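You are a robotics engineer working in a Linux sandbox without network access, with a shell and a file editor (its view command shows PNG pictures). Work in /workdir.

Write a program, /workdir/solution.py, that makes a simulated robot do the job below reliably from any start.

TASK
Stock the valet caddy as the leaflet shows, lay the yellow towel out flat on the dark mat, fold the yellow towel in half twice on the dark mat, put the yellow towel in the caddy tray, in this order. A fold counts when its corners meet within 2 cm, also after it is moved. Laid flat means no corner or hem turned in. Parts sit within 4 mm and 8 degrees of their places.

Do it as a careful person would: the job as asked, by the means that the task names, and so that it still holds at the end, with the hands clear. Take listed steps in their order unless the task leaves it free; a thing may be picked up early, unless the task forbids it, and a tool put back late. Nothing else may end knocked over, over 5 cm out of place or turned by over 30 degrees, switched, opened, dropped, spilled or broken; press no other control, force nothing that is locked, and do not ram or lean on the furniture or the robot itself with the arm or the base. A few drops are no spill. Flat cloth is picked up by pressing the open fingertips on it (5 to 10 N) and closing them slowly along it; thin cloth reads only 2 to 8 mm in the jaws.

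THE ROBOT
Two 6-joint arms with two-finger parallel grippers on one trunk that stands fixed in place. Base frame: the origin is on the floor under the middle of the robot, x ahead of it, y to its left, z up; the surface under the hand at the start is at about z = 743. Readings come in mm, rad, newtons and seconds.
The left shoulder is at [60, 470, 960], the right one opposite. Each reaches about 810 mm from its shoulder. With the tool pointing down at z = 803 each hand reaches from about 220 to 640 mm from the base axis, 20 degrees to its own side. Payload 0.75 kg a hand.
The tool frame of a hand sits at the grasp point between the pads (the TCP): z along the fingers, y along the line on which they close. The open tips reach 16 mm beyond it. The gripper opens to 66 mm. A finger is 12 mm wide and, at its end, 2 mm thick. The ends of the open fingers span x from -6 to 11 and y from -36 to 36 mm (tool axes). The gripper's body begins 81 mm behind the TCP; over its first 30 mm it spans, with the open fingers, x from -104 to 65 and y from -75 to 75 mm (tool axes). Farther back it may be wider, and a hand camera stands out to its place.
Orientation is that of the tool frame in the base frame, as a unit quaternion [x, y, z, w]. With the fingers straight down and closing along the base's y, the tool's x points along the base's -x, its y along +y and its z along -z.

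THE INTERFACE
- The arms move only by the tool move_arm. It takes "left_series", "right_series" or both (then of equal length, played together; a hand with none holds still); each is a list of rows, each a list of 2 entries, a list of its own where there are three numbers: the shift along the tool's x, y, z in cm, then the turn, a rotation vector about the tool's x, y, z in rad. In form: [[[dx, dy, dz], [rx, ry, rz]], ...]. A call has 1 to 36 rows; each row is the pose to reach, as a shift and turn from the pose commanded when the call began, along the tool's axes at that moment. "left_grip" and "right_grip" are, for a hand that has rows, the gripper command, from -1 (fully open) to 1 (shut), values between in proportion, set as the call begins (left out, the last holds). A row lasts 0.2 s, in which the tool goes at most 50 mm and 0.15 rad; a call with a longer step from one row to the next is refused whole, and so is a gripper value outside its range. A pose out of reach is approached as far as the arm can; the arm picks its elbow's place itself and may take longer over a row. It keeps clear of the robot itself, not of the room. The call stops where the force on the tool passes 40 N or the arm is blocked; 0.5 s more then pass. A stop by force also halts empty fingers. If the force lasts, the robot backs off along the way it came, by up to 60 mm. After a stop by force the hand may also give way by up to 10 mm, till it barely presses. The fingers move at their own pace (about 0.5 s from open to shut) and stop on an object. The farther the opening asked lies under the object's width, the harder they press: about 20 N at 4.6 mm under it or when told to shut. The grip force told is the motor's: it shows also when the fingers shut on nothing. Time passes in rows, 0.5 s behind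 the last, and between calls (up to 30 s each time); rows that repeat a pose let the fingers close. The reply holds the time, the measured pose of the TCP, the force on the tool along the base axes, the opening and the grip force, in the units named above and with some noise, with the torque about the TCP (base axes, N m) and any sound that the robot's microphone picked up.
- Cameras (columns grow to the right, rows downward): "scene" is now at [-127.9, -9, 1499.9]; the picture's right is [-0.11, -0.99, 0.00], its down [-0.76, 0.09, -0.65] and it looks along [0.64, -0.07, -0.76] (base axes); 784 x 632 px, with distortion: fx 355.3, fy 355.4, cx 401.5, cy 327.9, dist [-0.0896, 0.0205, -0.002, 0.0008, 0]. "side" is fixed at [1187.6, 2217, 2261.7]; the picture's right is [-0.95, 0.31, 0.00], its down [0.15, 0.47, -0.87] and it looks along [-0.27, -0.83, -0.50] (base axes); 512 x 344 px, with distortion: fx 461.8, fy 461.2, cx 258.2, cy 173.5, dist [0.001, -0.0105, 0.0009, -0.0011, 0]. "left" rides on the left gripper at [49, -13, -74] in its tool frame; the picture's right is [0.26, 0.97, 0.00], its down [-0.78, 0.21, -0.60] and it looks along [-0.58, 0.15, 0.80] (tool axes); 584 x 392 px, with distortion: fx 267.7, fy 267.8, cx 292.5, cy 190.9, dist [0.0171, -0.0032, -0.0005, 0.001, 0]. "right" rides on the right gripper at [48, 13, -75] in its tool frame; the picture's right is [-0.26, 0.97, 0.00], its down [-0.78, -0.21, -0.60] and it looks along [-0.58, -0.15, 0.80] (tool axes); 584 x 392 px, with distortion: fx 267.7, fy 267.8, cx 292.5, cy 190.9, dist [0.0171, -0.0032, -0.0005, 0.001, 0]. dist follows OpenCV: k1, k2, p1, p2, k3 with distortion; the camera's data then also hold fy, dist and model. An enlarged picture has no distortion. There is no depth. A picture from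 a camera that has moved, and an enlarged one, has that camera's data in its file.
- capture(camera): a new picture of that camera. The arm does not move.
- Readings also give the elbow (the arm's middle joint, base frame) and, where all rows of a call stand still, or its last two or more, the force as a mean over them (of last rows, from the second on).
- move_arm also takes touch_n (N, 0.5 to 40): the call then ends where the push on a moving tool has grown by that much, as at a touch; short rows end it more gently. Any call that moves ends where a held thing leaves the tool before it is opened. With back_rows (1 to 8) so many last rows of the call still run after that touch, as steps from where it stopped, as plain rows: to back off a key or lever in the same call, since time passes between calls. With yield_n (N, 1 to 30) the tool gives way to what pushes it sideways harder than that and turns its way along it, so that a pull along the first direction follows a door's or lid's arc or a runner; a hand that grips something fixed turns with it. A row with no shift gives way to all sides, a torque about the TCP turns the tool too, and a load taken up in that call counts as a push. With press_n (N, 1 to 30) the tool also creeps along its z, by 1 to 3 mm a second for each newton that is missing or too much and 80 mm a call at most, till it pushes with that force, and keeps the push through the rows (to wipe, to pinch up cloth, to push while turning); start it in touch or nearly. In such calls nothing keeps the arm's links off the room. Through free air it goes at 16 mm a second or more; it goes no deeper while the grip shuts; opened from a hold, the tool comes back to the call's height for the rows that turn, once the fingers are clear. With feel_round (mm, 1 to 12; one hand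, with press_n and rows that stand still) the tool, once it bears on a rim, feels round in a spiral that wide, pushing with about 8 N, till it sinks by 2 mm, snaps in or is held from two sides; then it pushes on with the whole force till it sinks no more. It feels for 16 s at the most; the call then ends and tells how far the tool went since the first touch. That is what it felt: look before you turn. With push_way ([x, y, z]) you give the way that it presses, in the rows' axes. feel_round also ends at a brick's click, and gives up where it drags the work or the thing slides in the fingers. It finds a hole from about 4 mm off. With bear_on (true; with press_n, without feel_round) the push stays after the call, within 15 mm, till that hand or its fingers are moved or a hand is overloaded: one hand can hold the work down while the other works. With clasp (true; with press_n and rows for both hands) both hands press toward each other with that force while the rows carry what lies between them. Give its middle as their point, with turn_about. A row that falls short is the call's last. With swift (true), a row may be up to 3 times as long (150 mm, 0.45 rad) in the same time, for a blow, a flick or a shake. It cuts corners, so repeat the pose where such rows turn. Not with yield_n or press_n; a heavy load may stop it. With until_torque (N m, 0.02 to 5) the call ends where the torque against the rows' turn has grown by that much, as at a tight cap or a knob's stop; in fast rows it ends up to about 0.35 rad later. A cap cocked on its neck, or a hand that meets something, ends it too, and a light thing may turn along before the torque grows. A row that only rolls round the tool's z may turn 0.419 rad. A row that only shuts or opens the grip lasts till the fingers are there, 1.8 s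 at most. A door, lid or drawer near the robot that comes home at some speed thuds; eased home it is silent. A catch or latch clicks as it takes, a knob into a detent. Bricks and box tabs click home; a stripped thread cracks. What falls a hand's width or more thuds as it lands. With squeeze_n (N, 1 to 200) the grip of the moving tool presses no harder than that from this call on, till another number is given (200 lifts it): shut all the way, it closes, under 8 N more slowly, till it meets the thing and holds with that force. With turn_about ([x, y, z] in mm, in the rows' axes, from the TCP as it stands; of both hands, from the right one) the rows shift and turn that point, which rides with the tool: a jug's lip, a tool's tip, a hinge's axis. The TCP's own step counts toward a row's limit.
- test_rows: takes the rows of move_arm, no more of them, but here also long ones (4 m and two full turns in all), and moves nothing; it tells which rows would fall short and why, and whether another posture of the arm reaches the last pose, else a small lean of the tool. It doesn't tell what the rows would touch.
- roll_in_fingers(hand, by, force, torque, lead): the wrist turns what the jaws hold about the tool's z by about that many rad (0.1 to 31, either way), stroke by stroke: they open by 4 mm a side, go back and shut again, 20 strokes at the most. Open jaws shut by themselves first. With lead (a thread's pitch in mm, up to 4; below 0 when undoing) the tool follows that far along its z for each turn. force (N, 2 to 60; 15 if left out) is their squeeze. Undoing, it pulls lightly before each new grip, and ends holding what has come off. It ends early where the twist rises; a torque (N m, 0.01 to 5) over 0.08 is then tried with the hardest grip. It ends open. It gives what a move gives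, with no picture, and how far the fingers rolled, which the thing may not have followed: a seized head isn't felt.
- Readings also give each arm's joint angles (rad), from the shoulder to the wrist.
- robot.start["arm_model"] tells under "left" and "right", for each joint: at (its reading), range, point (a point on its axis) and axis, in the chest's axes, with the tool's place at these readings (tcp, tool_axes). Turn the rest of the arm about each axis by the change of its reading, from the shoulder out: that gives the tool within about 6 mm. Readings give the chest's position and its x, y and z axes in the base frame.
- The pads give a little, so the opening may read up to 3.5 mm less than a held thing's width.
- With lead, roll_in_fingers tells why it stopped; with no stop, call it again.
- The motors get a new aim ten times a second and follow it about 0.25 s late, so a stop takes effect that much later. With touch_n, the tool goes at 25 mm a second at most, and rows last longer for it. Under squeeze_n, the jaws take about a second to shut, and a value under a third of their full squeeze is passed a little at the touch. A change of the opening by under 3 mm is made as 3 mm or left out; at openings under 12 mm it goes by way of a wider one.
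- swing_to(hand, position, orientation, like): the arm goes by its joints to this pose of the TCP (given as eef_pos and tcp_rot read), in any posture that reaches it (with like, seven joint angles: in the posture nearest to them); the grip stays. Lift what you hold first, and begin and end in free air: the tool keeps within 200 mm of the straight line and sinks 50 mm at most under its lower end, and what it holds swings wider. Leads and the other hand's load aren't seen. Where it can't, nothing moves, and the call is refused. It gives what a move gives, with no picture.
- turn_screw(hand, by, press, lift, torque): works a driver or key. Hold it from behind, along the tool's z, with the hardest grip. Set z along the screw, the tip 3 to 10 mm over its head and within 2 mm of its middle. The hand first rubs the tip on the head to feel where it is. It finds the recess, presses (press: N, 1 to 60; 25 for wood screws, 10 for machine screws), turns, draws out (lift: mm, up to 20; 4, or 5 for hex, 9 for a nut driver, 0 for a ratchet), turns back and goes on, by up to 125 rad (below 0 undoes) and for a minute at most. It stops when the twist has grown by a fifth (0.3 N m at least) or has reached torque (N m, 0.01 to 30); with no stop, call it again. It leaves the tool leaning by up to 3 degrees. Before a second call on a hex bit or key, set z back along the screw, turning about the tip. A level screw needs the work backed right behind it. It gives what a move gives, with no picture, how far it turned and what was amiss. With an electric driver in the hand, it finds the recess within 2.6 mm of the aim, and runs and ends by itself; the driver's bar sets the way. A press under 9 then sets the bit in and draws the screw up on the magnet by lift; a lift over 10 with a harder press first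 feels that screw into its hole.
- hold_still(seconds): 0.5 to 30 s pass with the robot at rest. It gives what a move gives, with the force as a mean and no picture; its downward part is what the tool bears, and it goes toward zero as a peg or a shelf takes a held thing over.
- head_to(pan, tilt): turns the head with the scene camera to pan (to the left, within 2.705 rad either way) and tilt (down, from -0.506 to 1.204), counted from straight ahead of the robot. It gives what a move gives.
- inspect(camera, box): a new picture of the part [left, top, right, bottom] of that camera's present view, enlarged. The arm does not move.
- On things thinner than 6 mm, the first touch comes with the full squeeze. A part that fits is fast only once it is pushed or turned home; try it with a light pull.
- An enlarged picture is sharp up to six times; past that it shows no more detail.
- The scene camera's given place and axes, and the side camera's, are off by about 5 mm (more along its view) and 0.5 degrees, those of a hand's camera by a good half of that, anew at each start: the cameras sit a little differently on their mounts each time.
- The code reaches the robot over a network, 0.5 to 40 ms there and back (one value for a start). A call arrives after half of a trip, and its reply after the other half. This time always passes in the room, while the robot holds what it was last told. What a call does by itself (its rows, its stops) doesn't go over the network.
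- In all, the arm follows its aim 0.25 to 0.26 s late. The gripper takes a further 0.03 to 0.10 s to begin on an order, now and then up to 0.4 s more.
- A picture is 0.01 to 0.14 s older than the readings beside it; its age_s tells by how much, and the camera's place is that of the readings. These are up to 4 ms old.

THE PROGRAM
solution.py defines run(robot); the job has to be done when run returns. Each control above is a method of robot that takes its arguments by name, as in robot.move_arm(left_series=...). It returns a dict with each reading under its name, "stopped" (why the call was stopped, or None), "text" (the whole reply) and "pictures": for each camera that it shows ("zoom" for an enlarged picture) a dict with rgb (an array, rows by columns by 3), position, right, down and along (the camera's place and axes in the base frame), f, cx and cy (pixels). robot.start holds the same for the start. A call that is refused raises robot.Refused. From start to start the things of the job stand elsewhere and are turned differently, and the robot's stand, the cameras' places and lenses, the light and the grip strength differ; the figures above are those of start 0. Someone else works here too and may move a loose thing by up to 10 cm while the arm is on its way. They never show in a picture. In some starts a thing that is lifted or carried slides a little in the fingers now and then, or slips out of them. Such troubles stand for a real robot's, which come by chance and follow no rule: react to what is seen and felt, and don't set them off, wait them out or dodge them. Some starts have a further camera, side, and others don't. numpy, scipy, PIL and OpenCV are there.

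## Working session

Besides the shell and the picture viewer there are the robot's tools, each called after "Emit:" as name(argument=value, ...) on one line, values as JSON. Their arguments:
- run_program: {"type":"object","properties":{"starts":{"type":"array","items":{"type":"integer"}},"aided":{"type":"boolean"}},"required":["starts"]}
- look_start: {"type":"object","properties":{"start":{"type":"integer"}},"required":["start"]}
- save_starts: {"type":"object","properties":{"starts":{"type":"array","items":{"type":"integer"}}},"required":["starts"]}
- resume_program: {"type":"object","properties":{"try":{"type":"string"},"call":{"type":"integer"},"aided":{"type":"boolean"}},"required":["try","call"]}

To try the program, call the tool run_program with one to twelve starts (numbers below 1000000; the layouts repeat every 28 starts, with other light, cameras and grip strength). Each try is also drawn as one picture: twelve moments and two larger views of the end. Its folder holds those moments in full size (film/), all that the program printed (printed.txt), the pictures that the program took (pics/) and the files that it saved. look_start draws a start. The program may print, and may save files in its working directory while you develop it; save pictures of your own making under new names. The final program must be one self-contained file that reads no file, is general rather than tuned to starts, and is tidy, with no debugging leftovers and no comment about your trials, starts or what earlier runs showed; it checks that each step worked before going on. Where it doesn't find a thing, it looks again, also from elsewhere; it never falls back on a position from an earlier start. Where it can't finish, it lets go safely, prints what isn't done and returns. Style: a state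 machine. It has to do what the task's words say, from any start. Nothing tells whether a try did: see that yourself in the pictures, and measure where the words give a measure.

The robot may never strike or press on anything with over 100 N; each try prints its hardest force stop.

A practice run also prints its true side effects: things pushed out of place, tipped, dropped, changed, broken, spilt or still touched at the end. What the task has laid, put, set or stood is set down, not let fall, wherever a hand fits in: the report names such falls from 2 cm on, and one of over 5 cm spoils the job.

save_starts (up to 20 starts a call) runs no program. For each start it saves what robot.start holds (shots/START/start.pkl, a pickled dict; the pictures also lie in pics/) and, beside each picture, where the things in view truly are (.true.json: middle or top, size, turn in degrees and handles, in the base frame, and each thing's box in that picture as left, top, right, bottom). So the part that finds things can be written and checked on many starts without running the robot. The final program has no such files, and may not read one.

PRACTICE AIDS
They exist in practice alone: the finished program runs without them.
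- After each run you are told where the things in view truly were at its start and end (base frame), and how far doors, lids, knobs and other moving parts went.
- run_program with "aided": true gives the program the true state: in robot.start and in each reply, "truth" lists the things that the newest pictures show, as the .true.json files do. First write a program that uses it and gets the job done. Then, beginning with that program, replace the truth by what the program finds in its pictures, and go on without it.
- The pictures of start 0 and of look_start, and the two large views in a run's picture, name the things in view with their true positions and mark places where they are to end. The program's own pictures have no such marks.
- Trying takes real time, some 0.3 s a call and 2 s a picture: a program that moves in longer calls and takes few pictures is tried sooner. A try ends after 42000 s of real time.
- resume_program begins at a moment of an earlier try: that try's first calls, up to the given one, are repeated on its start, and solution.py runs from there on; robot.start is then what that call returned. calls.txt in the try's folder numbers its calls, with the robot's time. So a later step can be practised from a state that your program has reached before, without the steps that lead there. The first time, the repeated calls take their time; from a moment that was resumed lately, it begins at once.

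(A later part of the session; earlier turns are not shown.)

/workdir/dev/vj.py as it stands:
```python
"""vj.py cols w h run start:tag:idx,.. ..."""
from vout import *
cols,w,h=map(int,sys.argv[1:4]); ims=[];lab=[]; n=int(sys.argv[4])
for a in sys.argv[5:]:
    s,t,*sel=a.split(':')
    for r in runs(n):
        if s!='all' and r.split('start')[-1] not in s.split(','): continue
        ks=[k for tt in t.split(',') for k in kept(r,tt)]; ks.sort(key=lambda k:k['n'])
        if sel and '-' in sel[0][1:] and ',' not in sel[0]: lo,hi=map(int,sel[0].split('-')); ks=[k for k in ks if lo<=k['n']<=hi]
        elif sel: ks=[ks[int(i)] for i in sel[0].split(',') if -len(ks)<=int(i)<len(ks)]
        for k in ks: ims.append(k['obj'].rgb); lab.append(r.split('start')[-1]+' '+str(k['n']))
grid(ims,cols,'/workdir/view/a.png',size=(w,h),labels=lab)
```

View /workdir/view/a.png

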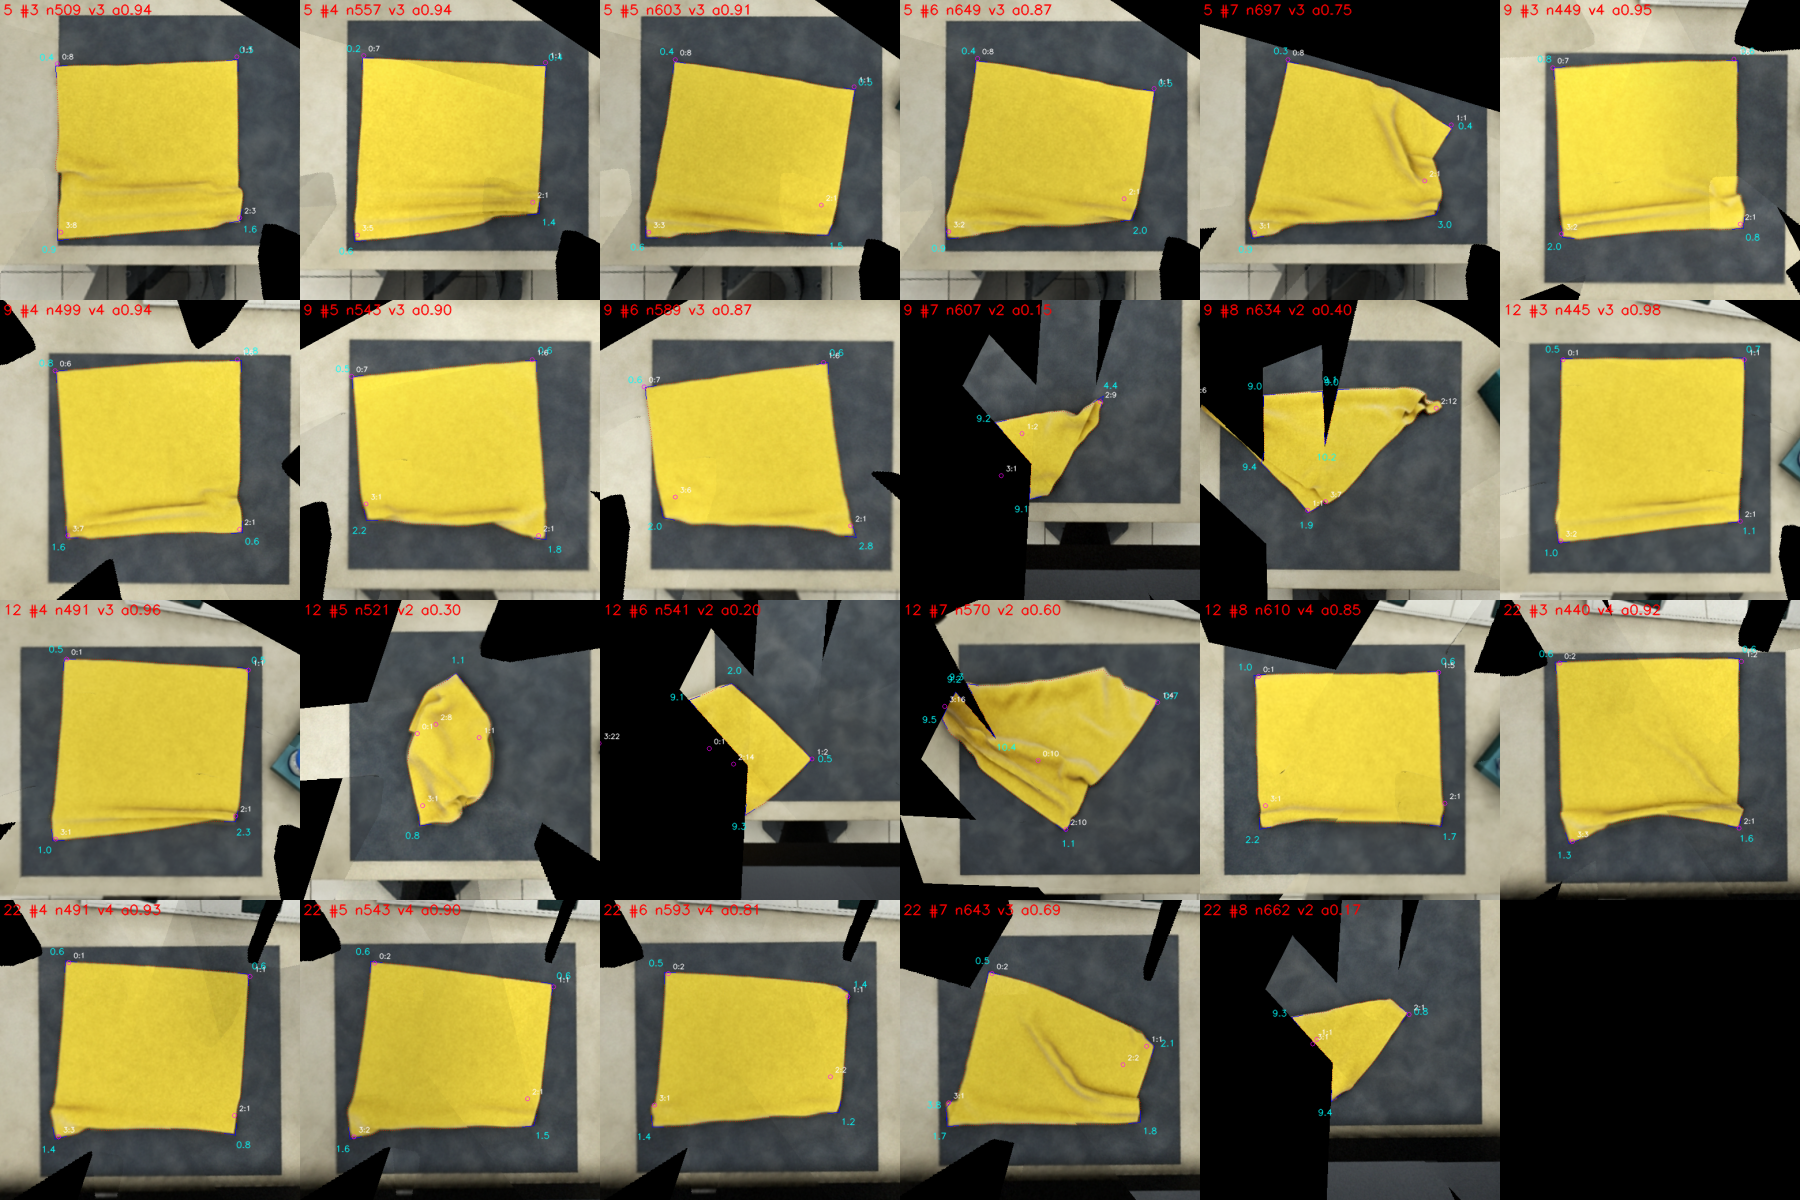

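```bash
cd /workdir; python3 dev/tl.py 044 | cut -c1-260; sed -n '/def spread/,/return State/p' src_044/90_towel_job.py; sed -n '/^def unpinch/,/^def /p' src_044/70_cloth.py
```

```text
===== 1 [433.0,-54.7]
340:FIND_TOWEL open 0.24 top 809 z[741,749,774,743] M0.47 [-66.7,-93,-234.5,-161.8] rag 50.36 area 0.25 347:DRAW_OUT VARIANT 3 360:DOUBLE 387:TAKE_SECOND 400:SPREAD 
415:FIND_TOWEL open 0.98 top 759 z[753,754,752,759] M-0.03 [5.7,-4.5,-14.2,-1.2] rag 18.74 area 1.02 421:TAKE_CORNERS 439:SPREAD 
455:FIND_TOWEL open 0.98 top 762 z[753,754,754,762] M-0.04 [1.2,-3.4,-12.7,0.5] rag 19.81 area 1.02 461:TAKE_CORNERS 479:SPREAD 
494:FIND_TOWEL open 0.97 top 758 z[753,754,755,758] M-0.02 [-8.3,-1.2,-14.9,0.5] rag 19.02 area 1.01 M-0.02 [-8.3,-1.2,-14.9,0.5] rag 19.02 area 1.01 
500:FOLD_ONCE TROUBLE a move ended early: out of reach
===== 4 [433.4,-112.5]
357:FIND_TOWEL open 0.31 top 801 z[741,762,769,741] M0.15 [-104.2,-141,-139.8,-136.8] rag 37.30 area 0.33 362:DRAW_OUT VARIANT 3 375:DOUBLE 400:TAKE_SECOND 413:SPREAD 
428:FIND_TOWEL open 0.94 top 760 z[747,744,744,744] M-0.02 [-11,1.4,-10.7,-1.4] rag 15.25 area 1.01 437:TAKE_CORNERS 455:SPREAD 
470:FIND_TOWEL open 0.99 top 755 z[749,744,744,744] M0.02 [-6.9,0.8,-1.5,-2] rag 8.68 area 1.03 483:TAKE_CORNERS 501:SPREAD 
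517:FIND_TOWEL open 0.96 top 757 z[747,744,744,744] M-0 [-12,1.8,-13.9,3.6] rag 10.43 area 1.02 M-0 [-12,1.8,-13.9,3.6] rag 10.43 area 1.02 
527:FOLD_ONCE FOLD1 [303,308,13,19,310,316] M0.07 [8.9,-0.1,1.9,-6.8] rag 12.03 area 0.53 
560:FOLD_AGAIN FOLD2 [49,34,33,22,55,51] M-0.05 [29.6,0.8,-11.8,-1] rag 17.46 area 0.28 
598:STOW TRAY [[-92.1,10],[-75.7,48],[-83.4,23.7],[-172.5,-43.5]] [42,35,104,38,138,112] M-0.38 [12.2,-31.8,135.1,-18.4] rag 42.41 area 0.27
===== 7 [481.6,-114.9]
347:FIND_TOWEL open 0.34 top 791 z[741,758,747,741] M0.20 [-91.9,-138.1,-140.3,-126.8] rag 42.03 area 0.34 352:DRAW_OUT VARIANT 0 365:DOUBLE 396:TAKE_SECOND 410:SPREAD 
430:FIND_TOWEL open 0.97 top 761 z[753,761,745,741] M0.05 [4.1,5.5,-20.6,-11.8] rag 12.15 area 1 436:TAKE_CORNERS 454:SPREAD 
472:FIND_TOWEL open 0.97 top 757 z[755,745,746,744] M0.02 [-2.1,-2.4,-14.4,-5.8] rag 7.52 area 1 488:TAKE_CORNERS 506:SPREAD 
523:FIND_TOWEL open 0.97 top 756 z[754,746,744,744] M0 [-10.2,0.4,-16.2,-1.1] rag 8.98 area 1 M0 [-10.2,0.4,-16.2,-1.1] rag 8.98 area 1 
539:FOLD_ONCE FOLD1 [313,318,8,5,312,316] M0.03 [2.95,-0.51,0.33,-3.14] rag 8.95 area 0.53 
572:FOLD_AGAIN ! move_arm stopped in row 1 (right hand): the force on the tool passed its limit at 51 N (the readings are from after the stop); the commanded pose is FOLD2 [25,30,7,11,20,25] M-0.05 [5.8,10.6,-3,-7.1] rag 13.21 area 0.27 
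619:STOW TRAY [[-62.7,101.8],[-72.1,56.5],[-74.8,85.1],[-80.4,96.8]] [46,21,19,29,41,13] M-0.11 [-11.4,-4,-42,-0.7] rag 22.97 area 0.21
===== 11 [431.8,40.3]
346:FIND_TOWEL open 0.27 top 800 z[748,741,791,741] M0.03 [-104.6,-185.1,-129.4,-159.4] rag 31.93 area 0.28 353:DRAW_OUT VARIANT 3 366:DOUBLE 391:TAKE_SECOND 405:SPREAD 
420:FIND_TOWEL open 0.96 top 756 z[747,752,744,744] M0 [-11.9,1.4,-10.7,-4.2] rag 8.83 area 1.01 
426:FOLD_ONCE FOLD1 [304,332,24,29,287,315] M0.01 [16,-0.9,4.1,-5.2] rag 17.01 area 0.54 
461:FOLD_AGAIN FOLD2 [107,67,25,44,90,48] M0.19 [18.8,28.5,-7.8,-5.3] rag 25.42 area 0.28 
500:STOW TRAY [[93.4,-61.2],[35.7,-24],[60,-42.9],[95,-72.2]] [71,40,11,32,78,47] M-0.06 [-4.3,-26.5,21.5,-1.3] rag 12.36 area 0.25
===== 16 [425.4,40.6]
363:FIND_TOWEL open 0.28 top 793 z[741,742,744,741] M-0.33 [-176.2,-165.9,-32.7,-153] rag 44.87 area 0.29 370:DRAW_OUT VARIANT 3 383:DOUBLE 412:TAKE_SECOND 425:SPREAD 
440:FIND_TOWEL open 0.94 top 758 z[744,758,744,744] M0 [-9.5,0.4,-17,-5.7] rag 6.50 area 1 446:TAKE_CORNERS 464:SPREAD 
481:FIND_TOWEL open 0.95 top 760 z[744,760,748,744] M-0.03 [-5.5,1.7,-29.2,-0.9] rag 14.31 area 0.99 493:TAKE_CORNERS 511:SPREAD 
527:FIND_TOWEL open 0.90 top 760 z[744,749,746,751] M-0.06 [-26.8,-6.9,-35.2,-3] rag 9.99 area 0.93 M-0.06 [-26.8,-6.9,-35.2,-3] rag 9.99 area 0.93 537:TAKE_CORNERS 555:SPREAD 
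570:FIND_TOWEL open 0.94 top 757 z[744,755,746,753] M-0.01 [-14.1,-1.2,-21.9,-2.8] rag 13.28 area 0.99 M-0.01 [-14.1,-1.2,-21.9,-2.8] rag 13.28 area 0.99 
576:FOLD_ONCE FOLD1 [306,331,27,38,281,306] M0.01 [21.1,-14.1,5.6,7.7] rag 23.27 area 0.54 
609:FOLD_AGAIN ! move_arm stopped in row 1 (right hand): the force on the tool passed its limit at 48 N (the readings are from after the stop); the commanded pose is FOLD2 [85,30,26,55,75,26] M0.02 [34.7,-3.4,-3,23.1] rag 32.45 area 0.30 
647:STOW TRAY [[103.4,-64.8],[37.5,-34.9],[86,-58.7],[93.2,-49.5]] [73,19,21,54,61,19] M0.08 [-0,-11.5,13.2,-12.1] rag 21.62 area 0.26
===== 22 [386.8,43.3]
375:FIND_TOWEL open 0.23 top 794 z[742,754,775,742] M-0.40 [-195.7,-160.7,-65.1,-184.5] rag 33.09 area 0.23 380:DRAW_OUT VARIANT 1 393:DOUBLE 425:TAKE_SECOND TROUBLE the fingers did not catch the towel 
445:FIND_TOWEL open 0.31 top 802 z[750,744,744,744] M0.23 [-29.1,-193.8,-102,-163.7] rag 37.95 area 0.33 451:DRAW_OUT VARIANT 1 465:DOUBLE 494:TAKE_SECOND 507:SPREAD 
524:FIND_TOWEL open 0.53 top 776 z[761,744,746,766] M0.45 [-276.6,-12.9,37.9,5.6] rag 34.16 area 0.55 532:DRAW_OUT VARIANT 1 545:DOUBLE 572:TAKE_SECOND 585:SPREAD 
601:FIND_TOWEL open 0.97 top 757 z[744,750,746,745] M-0 [6.7,2.9,-17,-3.5] rag 6.54 area 1.02 615:TAKE_CORNERS 635:SPREAD 
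651:FIND_TOWEL open 0.97 top 758 z[744,758,747,745] M-0.01 [-4.7,-3.8,-6.5,-1.8] rag 8.26 area 1.02 M-0.01 [-4.7,-3.8,-6.5,-1.8] rag 8.26 area 1.02 
659:FOLD_ONCE TROUBLE a move ended early: out of reach
===== 25 [434.9,43.7]
375:FIND_TOWEL open 0.29 top 789 z[741,741,753,741] M-0.57 [-77.1,-179.4,-109.2,-161.6] rag 36.41 area 0.30 380:DRAW_OUT VARIANT 1 393:DOUBLE ! move_arm stopped in row 6 (right hand): the force on the tool passed its limit at 40 N (the readings are from after 
447:FIND_TOWEL open 0.93 top 759 z[749,753,743,744] M-0.02 [-16.8,-12,-16.5,-3.8] rag 14.05 area 0.96 457:TAKE_CORNERS TROUBLE the fingers did not catch the towel 
486:FIND_TOWEL open 0.37 top 787 z[744,747,745,744] M-0.19 [-77.5,-154.9,-62.9,-121.2] rag 45.68 area 0.38 492:DRAW_OUT VARIANT 1 506:DOUBLE 537:TAKE_SECOND 551:SPREAD 
566:FIND_TOWEL open 0.91 top 760 z[748,752,747,757] M0.09 [-48.6,-2.1,-5.3,-6.2] rag 14.59 area 0.94 581:TAKE_CORNERS 605:SPREAD 
621:FIND_TOWEL open 0.92 top 766 z[745,752,744,757] M0.13 [-47.2,2.3,4.4,-2.3] rag 17.69 area 0.97 M0.13 [-47.2,2.3,4.4,-2.3] rag 17.69 area 0.97 627:TAKE_CORNERS 648:SPREAD 
665:FIND_TOWEL
===== 26 [435.6,36.0]
352:FIND_TOWEL open 0.29 top 788 z[741,741,767,742] M0.22 [-117.1,-139.2,-125.7,-108.4] rag 53.51 area 0.30 359:DRAW_OUT VARIANT 3 372:DOUBLE TROUBLE the fingers did not catch the towel 
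390:FIND_TOWEL open 0.27 top 789 z[756,744,751,744] M-0.41 [-162.8,-101.4,-109.7,-220.2] rag 37.91 area 0.28 395:DRAW_OUT VARIANT 3 409:DOUBLE TROUBLE the fingers did not catch the towel 
430:FIND_TOWEL open 0.26 top 786 z[754,744,760,744] M-0.64 [-111.8,-109.8,-193.6,-161] rag 33.66 area 0.28 435:DRAW_OUT VARIANT 3 448:DOUBLE 481:TAKE_SECOND 495:SPREAD 
509:FIND_TOWEL open 0.75 top 767 z[752,741,754,744] M0.08 [24.8,9.6,22.2,-183.5] rag 63.62 area 0.78 517:TAKE_CORNERS TROUBLE a move ended early: out of reach 
518:FIND_TOWEL open 0.75 top 767 z[752,741,754,744] M0.09 [25.8,9.2,22.4,-186.8] rag 65.44 area 0.78 529:TAKE_CORNERS TROUBLE a move ended early: out of reach 
530:FIND_TOWEL
    def spread(self):
        """Lifts the towel by a hem and lays it out flat."""
        rig, middle, drop = self.rig, self.towel_spot, SIDE - HEM_GRASP
        track = laying(middle - (SIDE / 2 - HEM_GRASP) * self.inward, -self.inward, drop, 55.0, 10.0)
        if self.looped:  # dev
            if middle[0] > 440: middle = EASY_REACH  # dev
            track = laying(middle - (SIDE / 2 - 54) * self.inward, -self.inward, SIDE - 60, 60.0, 22.0)  # dev
        track[:, 0] = track[:, 0].clip(DECK_X + 30, min(self.mat.origin[0] + MAT_HALF[0] + 5, 645))
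        top, width = track[0, 2], min(span(rig), SIDE - 2 * HEM_INSET - 20)
        way = unit((rig.left.place.tip - rig.right.place.tip)[:2])
        lead(rig, abreast(rig, [at(between_hands(rig) + 60 * self.inward, top)], width, way))
        lead(rig, abreast(rig, [at(middle, top)], width), self.turns)
        width = stretch(rig, SIDE - HEM_INSET)
        lead(rig, abreast(rig, track[:1], width), pause=4)
        towel('hang2')  # dev
        lead(rig, abreast(rig, track[1:], width), speed=110)
        towel('laid2'); trace('span', span(rig), width)  # dev
        if self.looped:  # dev
            unpinch(rig, {arm: -self.inward + 0.33 * arm.side * LEFTWARD for arm in rig.arms})  # dev
        else:  # dev
            brush_off(rig, {arm: -self.inward + 0.8 * arm.side * LEFTWARD for arm in rig.arms})
        self.left_at = middle
        return State.FIND_TOWEL
def unpinch(rig, outwards):
    """Lands the pinches, which hang low over the bench, backward so that their flaps trail
    outward; then opens the pressing fingers, which draws the pinched loops flat again."""
    paths = {}
    for arm, way in outwards.items():
        here = arm.place
        spot = here.tip[:2] - FLAP * way
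        place = pinch_place(arm, spot, across(heading(here.yaw)), CLOTH_Z + 6, here.yaw)
        paths[arm] = place if place and abs(place.yaw - here.yaw) < 1 else here.with_tip(at(spot, CLOTH_Z + 6))
    rig.go(paths, speed=50, pause=1)
    for arm in outwards:
        land(rig, arm)
        jaws(rig, arm)  # dev
    rig.press({arm: PINCH_OPENING * way for arm, way in outwards.items()}, PRESS, rows=9, opening=PINCH_OPENING + 10)
    for arm in outwards: jaws(rig, arm)  # dev
    rig.go({arm: arm.within_reach(arm.place.shifted(50 * UP)) for arm in outwards}, speed=70)


def brush_off(rig, outwards):
```

```bash
cd /workdir; for s in 5 12 10; do echo == $s; awk '/== SPREAD/{c++} c==1' runs/046_start$s/log.txt | sed '/TOWEL scan/q' | grep -E "TOWEL|span|pressed" | sed 's/ {.*//; s/\.0//g' | cut -d' ' -f1,4-; done
```

```text
== 5
[494 TOWEL hang2 [[670,37,778],[656,-269,778],[648,-267,984],[657,8,976]] open 09 top 10350
[496 TOWEL laid2 [[594,51,751],[607,-259,744],[360,-271,744],[346,28,744]] open 0.76 top 7860
[496 span 253.20 250.38
[498   pressed [372.6,-2.2,744.5] [-9.6,13.2,10]
[499   pressed [372.4,-249.9,745.8] [-7.6,-5.7,15.5]
[500   pressed [372.3,-250.1,746] [-3.5,-2.8,8.4]
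[502 == FIND_TOWEL
[510 TOWEL scan [[594,51,751],[606,-260,744],[327,-265,746],[302,45,751]] open 0.90 top 7610
== 12
[429 TOWEL hang2 [[647,80,758],[665,-219,761],[633,-222,1006],[642,80,984]] open 07 top 10330
[431 TOWEL laid2 [[616,86,744],[610,-227,744],[336,-222,763],[334,92,745]] open 0.87 top 7780
[431 span 261.72 259.74
[433   pressed [371,62.8,746.9] [-6.4,9.6,11]
[434   pressed [371,62.7,746.9] [-8.3,10.2,8.9]
[435   pressed [367.5,-192,745.9] [-6.4,-6.9,13.5]
[436   pressed [367.3,-192.2,746.1] [-5.5,-5.2,7.1]
[438 == FIND_TOWEL
[446 TOWEL scan [[606,92,744],[606,-222,744],[326,-215,744],[292,96,745]] open 0.93 top 7560
== 10
[439 TOWEL hang2 [[647,88,766],[641,-225,763],[629,-225,994],[652,75,991]] open 08 top 10370
[441 TOWEL laid2 [[613,89,744],[612,-227,745],[333,-224,747],[346,91,744]] open 0.85 top 7800
[441 span 266.93 262.55
[443   pressed [372.5,66.6,746.7] [-4.5,8.4,5.2]
[444   pressed [372.9,66.1,746.4] [-4.8,9.6,10.4]
[445   pressed [370.8,-197.6,746.1] [-6.3,-5.9,12.8]
[446   pressed [370.7,-197.7,746.4] [-5.8,-4.3,7.1]
[448 == FIND_TOWEL
[456 TOWEL scan [[604,91,744],[600,-227,745],[299,-223,744],[287,93,745]] open 0.99 top 7570
```

```bash
cd /workdir/dev; python3 vj.py 4 400 330 46 9,10,27,6:rough,smooth:0,1,2,3
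```

```text
(no output)
```

View /workdir/view/a.png

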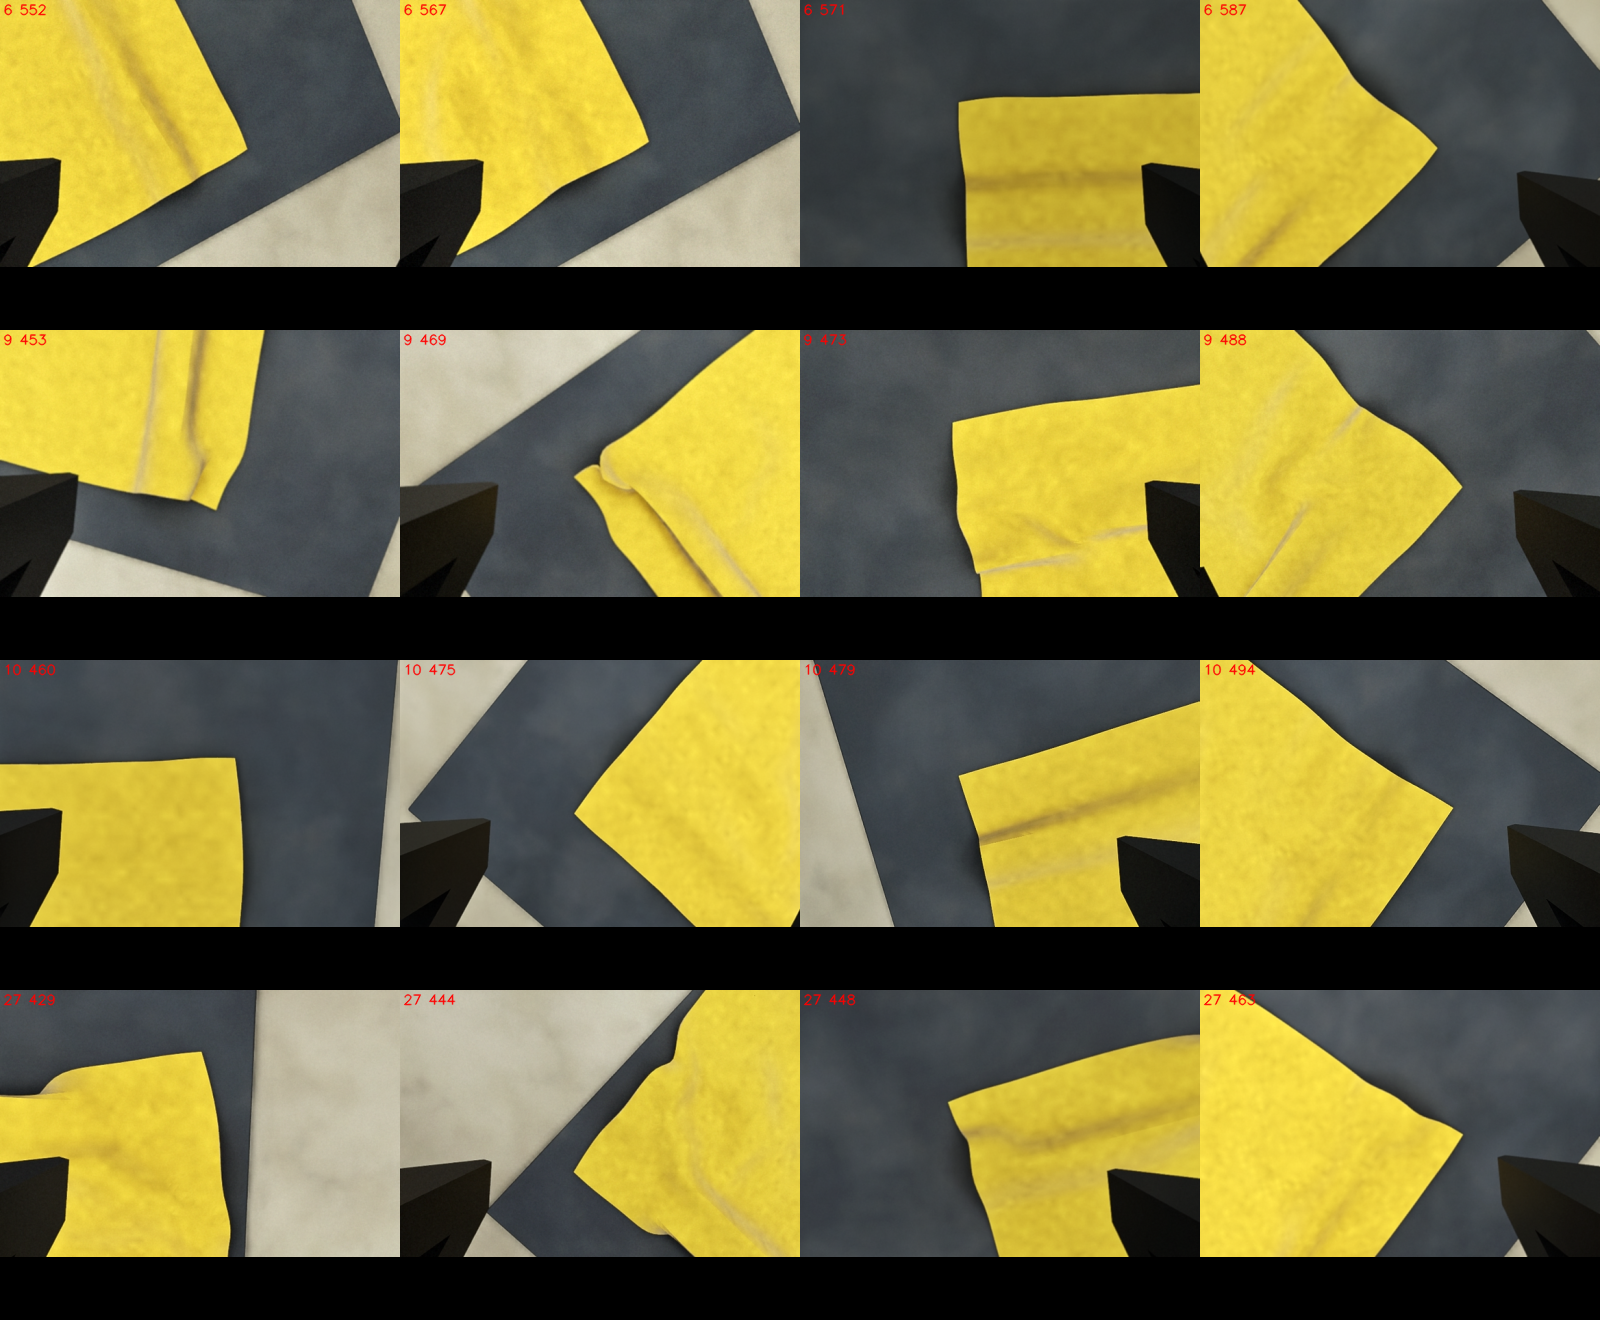

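```bash
cd /workdir; for s in 0 3; do echo == $s; grep -E "TOWEL (kite|scan|triangle)|\] corner|\] tip|second|pinched|left the" runs/046_start$s/log.txt | sed 's/ {.*//; s/\.0\([],]\)/\1/g' | cut -d' ' -f1,4- | cut -c1-150 | head -22; done; cd dev; python3 vout.py 46 6 300 0,3 0,2,3,4,5,6,7,8,9
```

```text
== 0
[360 TOWEL scan [[612,260,741],[672,174,741],[700,210,757],[453,243,741]] open 0.25 top 803.00
[360 corner [700.1,212.9] 1.71 [0.69,0.00,1.56,0.00] [39.8,62.7] -0.58 1.37
[367   pinched [661.8,201.3,744.3] 6.80
[373 TOWEL kite [[384,137,741],[402,325,743],[371,371,745],[354,119,741]] open 0.24 top 792.00
[385 TOWEL scan [[461,-5,744],[360,0,776],[322,24,748],[428,-54,744]] open 0.19 top 805.00
[385 corner [462.4,-9.8] 2.45 [0.78,1.37,1.88,0.00] [42.3,39.4] -1.43 2.22
[394   pinched [420.6,0.4,746.4] 2.50
[400 TOWEL kite [[338,347,741],[393,164,759],[415,-6,744],[401,62,755]] open 0.33 top 791.00
[404 tip [412.3,-3.7] 351.85 [-0.2,0.98] [[[412.1,-9.4],2.37,[165.7,35]]]
[411   pinched [416.4,61.9,750.1] 0.00
[423 TOWEL scan [[276,36,741],[406,-18,745],[523,119,741],[467,-82,744]] open 0.31 top 798.00
[423 corner [465.9,-82.9] 1.08 [0.22,0.41,0.98,0.00] [58.5,40.9] -1.85 2.94
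[430   pinched [448.3,-42.2,750.3] 2.20
[436 TOWEL kite [[451,145,741],[321,56,747],[358,120,762],[303,293,741]] open 0.38 top 793.00
[440 tip [319.5,58.2] 291.64 [0.44,0.9] [[[316.9,54.9],9.02,[168.7,44.8]]]
[450 TOWEL scan [[484,15,744],[440,-19,746],[444,-71,744],[323,10,744]] open 0.21 top 795.00
[450 corner [443,-72.5] 0.80 [0.10,0.32,0.73,0.00] [39.8,68.1] -1.81 2.59
[458   pinched [415.9,-43.1,748.5] 2.80
[464 TOWEL kite [[327,-21,744],[315,167,741],[351,356,760],[421,89,752]] open 0.42 top 788.00
[468 tip [324.4,-17.8] 363.09 [-0.05,1] [[[325.7,-20.8],0.52,[176.2,93.9]]]
[475   pinched [337.5,36.2,746.7] 0.00
[476    ! move_arm stopped in row 1 (right hand): the held thing left the tool; the commanded pose is now the measured one
== 3
[638 TOWEL scan [[504,342,741],[582,278,774],[580,320,769],[343,269,742]] open 0.28 top 800.00
[638 corner [345.8,270.8] 1.42 [0.52,0.00,1.32,0.00] [73.9,184.2] -0.72 -1.64
[645   pinched [393.1,278.5,741.5] 2.20
[651 TOWEL kite [[329,116,744],[229,-15,744],[350,76,781],[342,360,742]] open 0.43 top 783.00
[655 tip [230,-14.8] 367.48 [0.02,1] [[[231.8,-17.6],0.60,[106.8,69.5]]]
[662   pinched [243.7,44.2,744.6] 2.40
[680 TOWEL triangle [[380,40,744],[511,-169,755],[566,-28,745],[542,242,741]] open 0.36 top 798.00
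[684 second [[[582.2,-10.6],10.86,[91.3,0],242.63]]
[692 TOWEL scan [[485,-18,758],[500,129,744],[406,-48,744],[301,45,752]] open 0.26 top 785.00
[692 corner [471.4,-64.3] 2.38 [1.99,0.24,1.28,0.00] [54.9,174.7] -1.63 2.41
[698   pinched [452.7,-44.5,753.3] 5.40
[704 TOWEL kite [[283,304,741],[319,185,749],[272,93,755],[359,163,744]] open 0.33 top 793.00
[716 TOWEL scan [[303,-24,746],[431,-49,762],[403,4,744],[454,-98,754]] open 0.19 top 784.00
[716 corner [247.7,-54.4] 0.77 [0.25,0.40,0.60,0.00] [64.9,91.3] -0.56 -1.80
[724   pinched [296,-35.8,749.4] 4.10
[730 TOWEL kite [[318,354,741],[397,196,775],[363,99,764],[290,160,760]] open 0.26 top 797.00
[744 TOWEL scan [[322,68,747],[463,7,745],[491,-48,753],[353,-56,744]] open 0.20 top 808.00
[744 corner [323.9,-73.8] 2.48 [1.99,0.00,1.48,0.00] [0,40.5] -2.06 2.84
[752   pinched [318.9,-44.2,747.9] 4.90
[758 TOWEL kite [[299,238,768],[310,101,751],[349,93,793],[321,341,741]] open 0.27 top 801.00
[772 TOWEL scan [[294,-48,744],[466,20,746],[483,-71,755],[316,-11,750]] open 0.30 top 793.00
[772 corner [472.3,19.1] 0.78 [0.19,0.51,0.56,0.00] [44.3,65.2] -1.40 2.18
```

View /workdir/view/a.png

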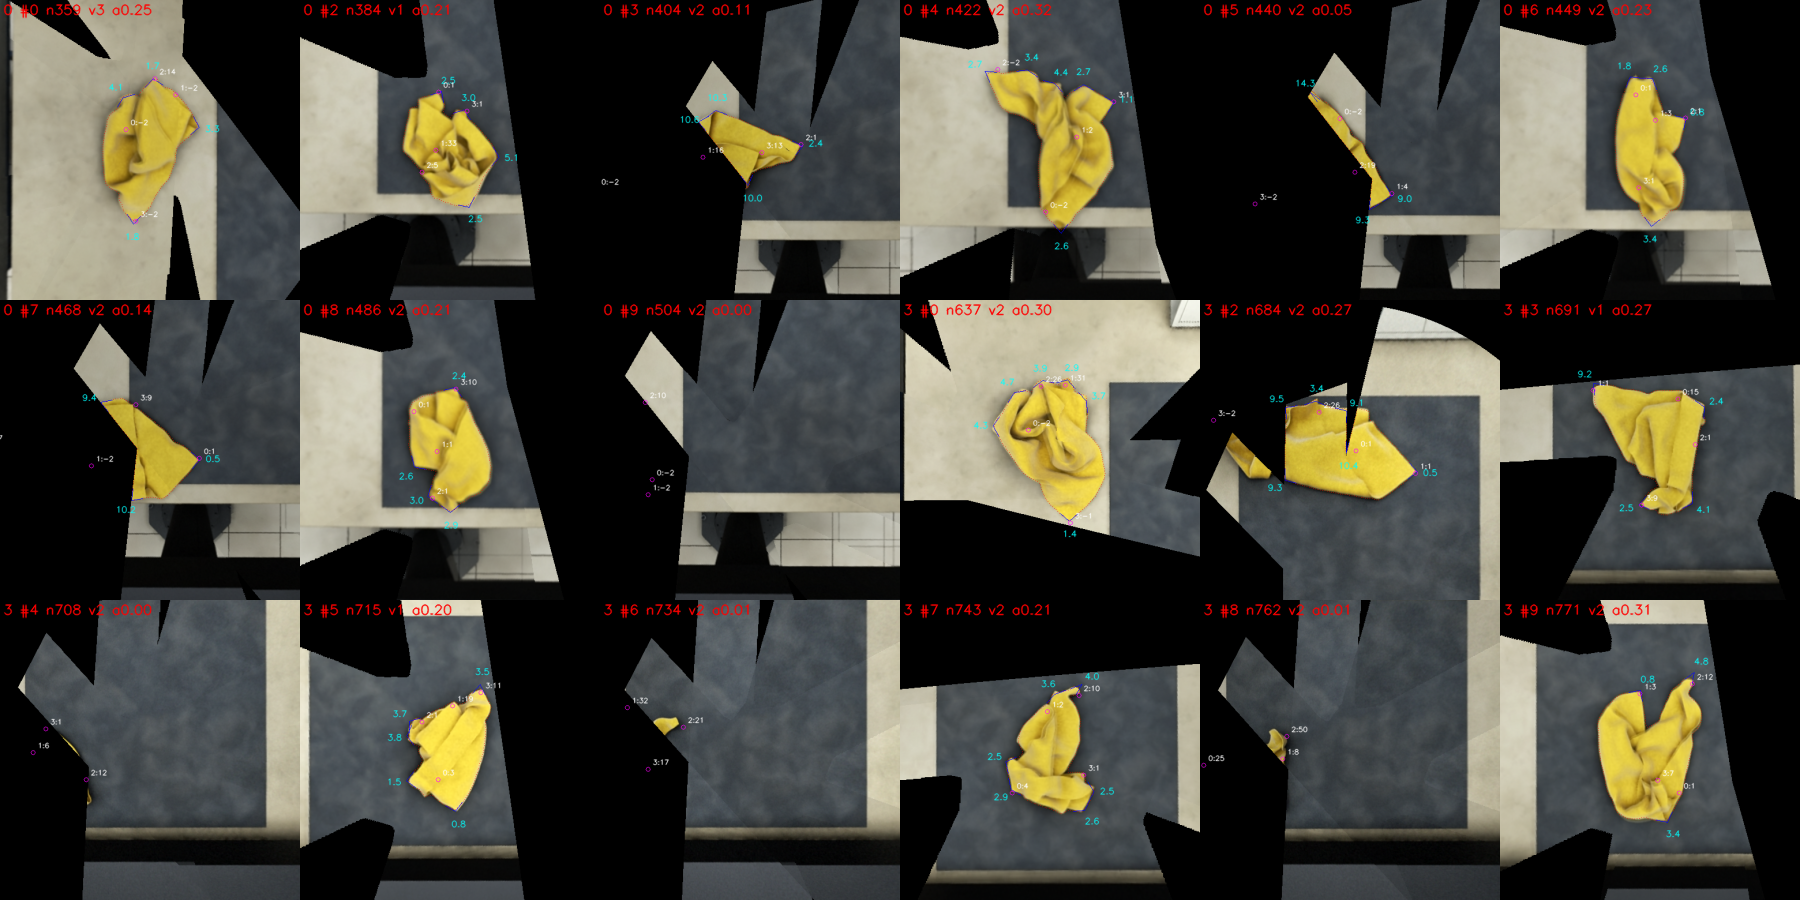

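```bash
cd /workdir; for s in 2 6 18 27; do echo == $s; awk '/== FOLD_AGAIN/{c++} c==1' runs/046_start$s/log.txt | sed '/FOLD rough/q' | grep -E "TOWEL (scooped|drawn)|corner|pinched|pressed|!" | sed 's/ {.*//; s/\.0\([],]\)/\1/g' | cut -d' ' -f1,4- | cut -c1-130; done;  tail -12 runs/046_start10/log.txt | cut -c1-130; cd dev; python3 vj.py 5 360 300 46 2:jaws,p_drawn:667-700 6:jaws,p_drawn:697-730 18:jaws,p_drawn:548-580 27:jaws,p_drawn:568-600 10:jaws:501-520
```

```text
== 2
[674   pressed [372.5,91.8,751] [-6.3,-13.4,11.9]
[675   pinched [375.3,76.6,751.6] 2.20
[677   corner [349.9,91.2] [349.3,91.3] held [375.9,69.8]
[683   pressed [491.3,85.1,743.8] [-5.8,5.9,8.3]
[684   pinched [497.1,67.2,744.8] 2.80
[686   corner [508.9,89.1] [509,88.1] held [491.3,63.4]
[687 TOWEL scooped [[503,89,744],[505,-225,744],[499,-224,750],[494,66,771]] open 0.49 top 771.00
[689 TOWEL drawn [[362,127,741],[511,-127,744],[514,-122,749],[491,69,872]] open 0.37 top 872.00
== 6
[704   pressed [351.5,-106,751.6] [-6.1,16.1,8.9]
[705   pinched [356.6,-90.6,751.8] 3.40
[707   corner [326.6,-102.7] [324.2,-100.6] held [355.9,-84.8]
[713   pressed [453.1,-105.1,747.1] [-10.3,-9.4,10]
[714   pressed [453.1,-105.1,747.1] [-8.7,-8.1,9.7]
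[715   pinched [458.4,-85.1,747.5] 2.30
[717   corner [473.5,-108.7] [472.8,-106.5] held [454.3,-83.7]
[718 TOWEL scooped [[483,202,753],[458,-111,745],[460,-87,765],[444,184,763]] open 0.45 top 774.00
[720 TOWEL drawn [[460,36,751],[299,-182,745],[455,-154,872],[428,4,765]] open 0.30 top 877.00
== 18
[555   pressed [362.7,84.5,754.8] [-5.7,-15,8.8]
[556   pinched [363.6,71.4,754.8] 10.60
[558   corner [338.6,83.2] [336.3,84.1] held [365.2,63]
[564   pressed [482.1,72,746.3] [-5,5.5,8.1]
[565   pressed [482.5,71.7,746.3] [-5.4,5.4,8.5]
[566    ! move_arm left hand out of reach, approached as far as the arm can: row 3 (row 3: the arm would meet the robot's body; sh
[566   pinched [484.3,58.9,746.3] 17.40
[568   corner [501,74.2] [500.1,72.6] held [481.7,49.9]
[569 TOWEL scooped [[489,80,749],[478,-231,754],[478,-223,765],[480,62,760]] open 0.48 top 768.00
[570    ! move_arm left hand out of reach, approached as far as the arm can: row 13 (row 13: the arm would meet the other arm; sho
== 27
[575   pressed [341.2,88.7,752] [-4.1,-9.4,9.7]
[576   pinched [342,73,752.1] 9.40
[578   corner [314.1,91.1] [314,92.4] held [342,66]
[584   pressed [450.1,79.2,745] [-10.7,10.3,8.6]
[585   pinched [453.6,60.7,745.2] 5.10
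[587   corner [474,90.2] [473.1,88.6] held [450.8,57.7]
[588 TOWEL scooped [[455,60,763],[471,-217,744],[462,-218,752],[453,64,765]] open 0.46 top 775.00
[590 TOWEL drawn [[453,70,864],[490,-99,744],[481,-100,752],[451,73,867]] open 0.31 top 872.00
[506 811s 1340r]   down [0.5,0.1,10.0] [-3.36,-1.43]
[507 812s 1342r]   down [0.11,0.49,3.18] [-4.7,0.03]
[508 814s 1346r]   pressed [292.4,75.7,745.2] [-1.2,4.5,13.5]
[509 816s 1352r]   pinched [307.1,74.8,745.3] 2.30
[511 818s 1357r]   corner [292.0,97.9] [292.1,99.1] held [313.6,75.2]
[514 824s 1375r]   down [-0.9,0.4,20.3] [1.36,0.47]
[515 825s 1380r]   down [-0.2,0.1,10.2] [-1.21,0.23]
[516 826s 1383r]   down [0.12,-0.14,2.6] [-1.1,-2.65]
[517 828s 1389r]   pressed [294.9,-195.3,745.0] [-2.2,-0.1,12.7]
[518 830s 1396r]   pinched [310.9,-197.9,745.5] 0.50
[520 831s 1398r] TROUBLE the fingers did not catch the towel
[520 831s 1398r] end
```

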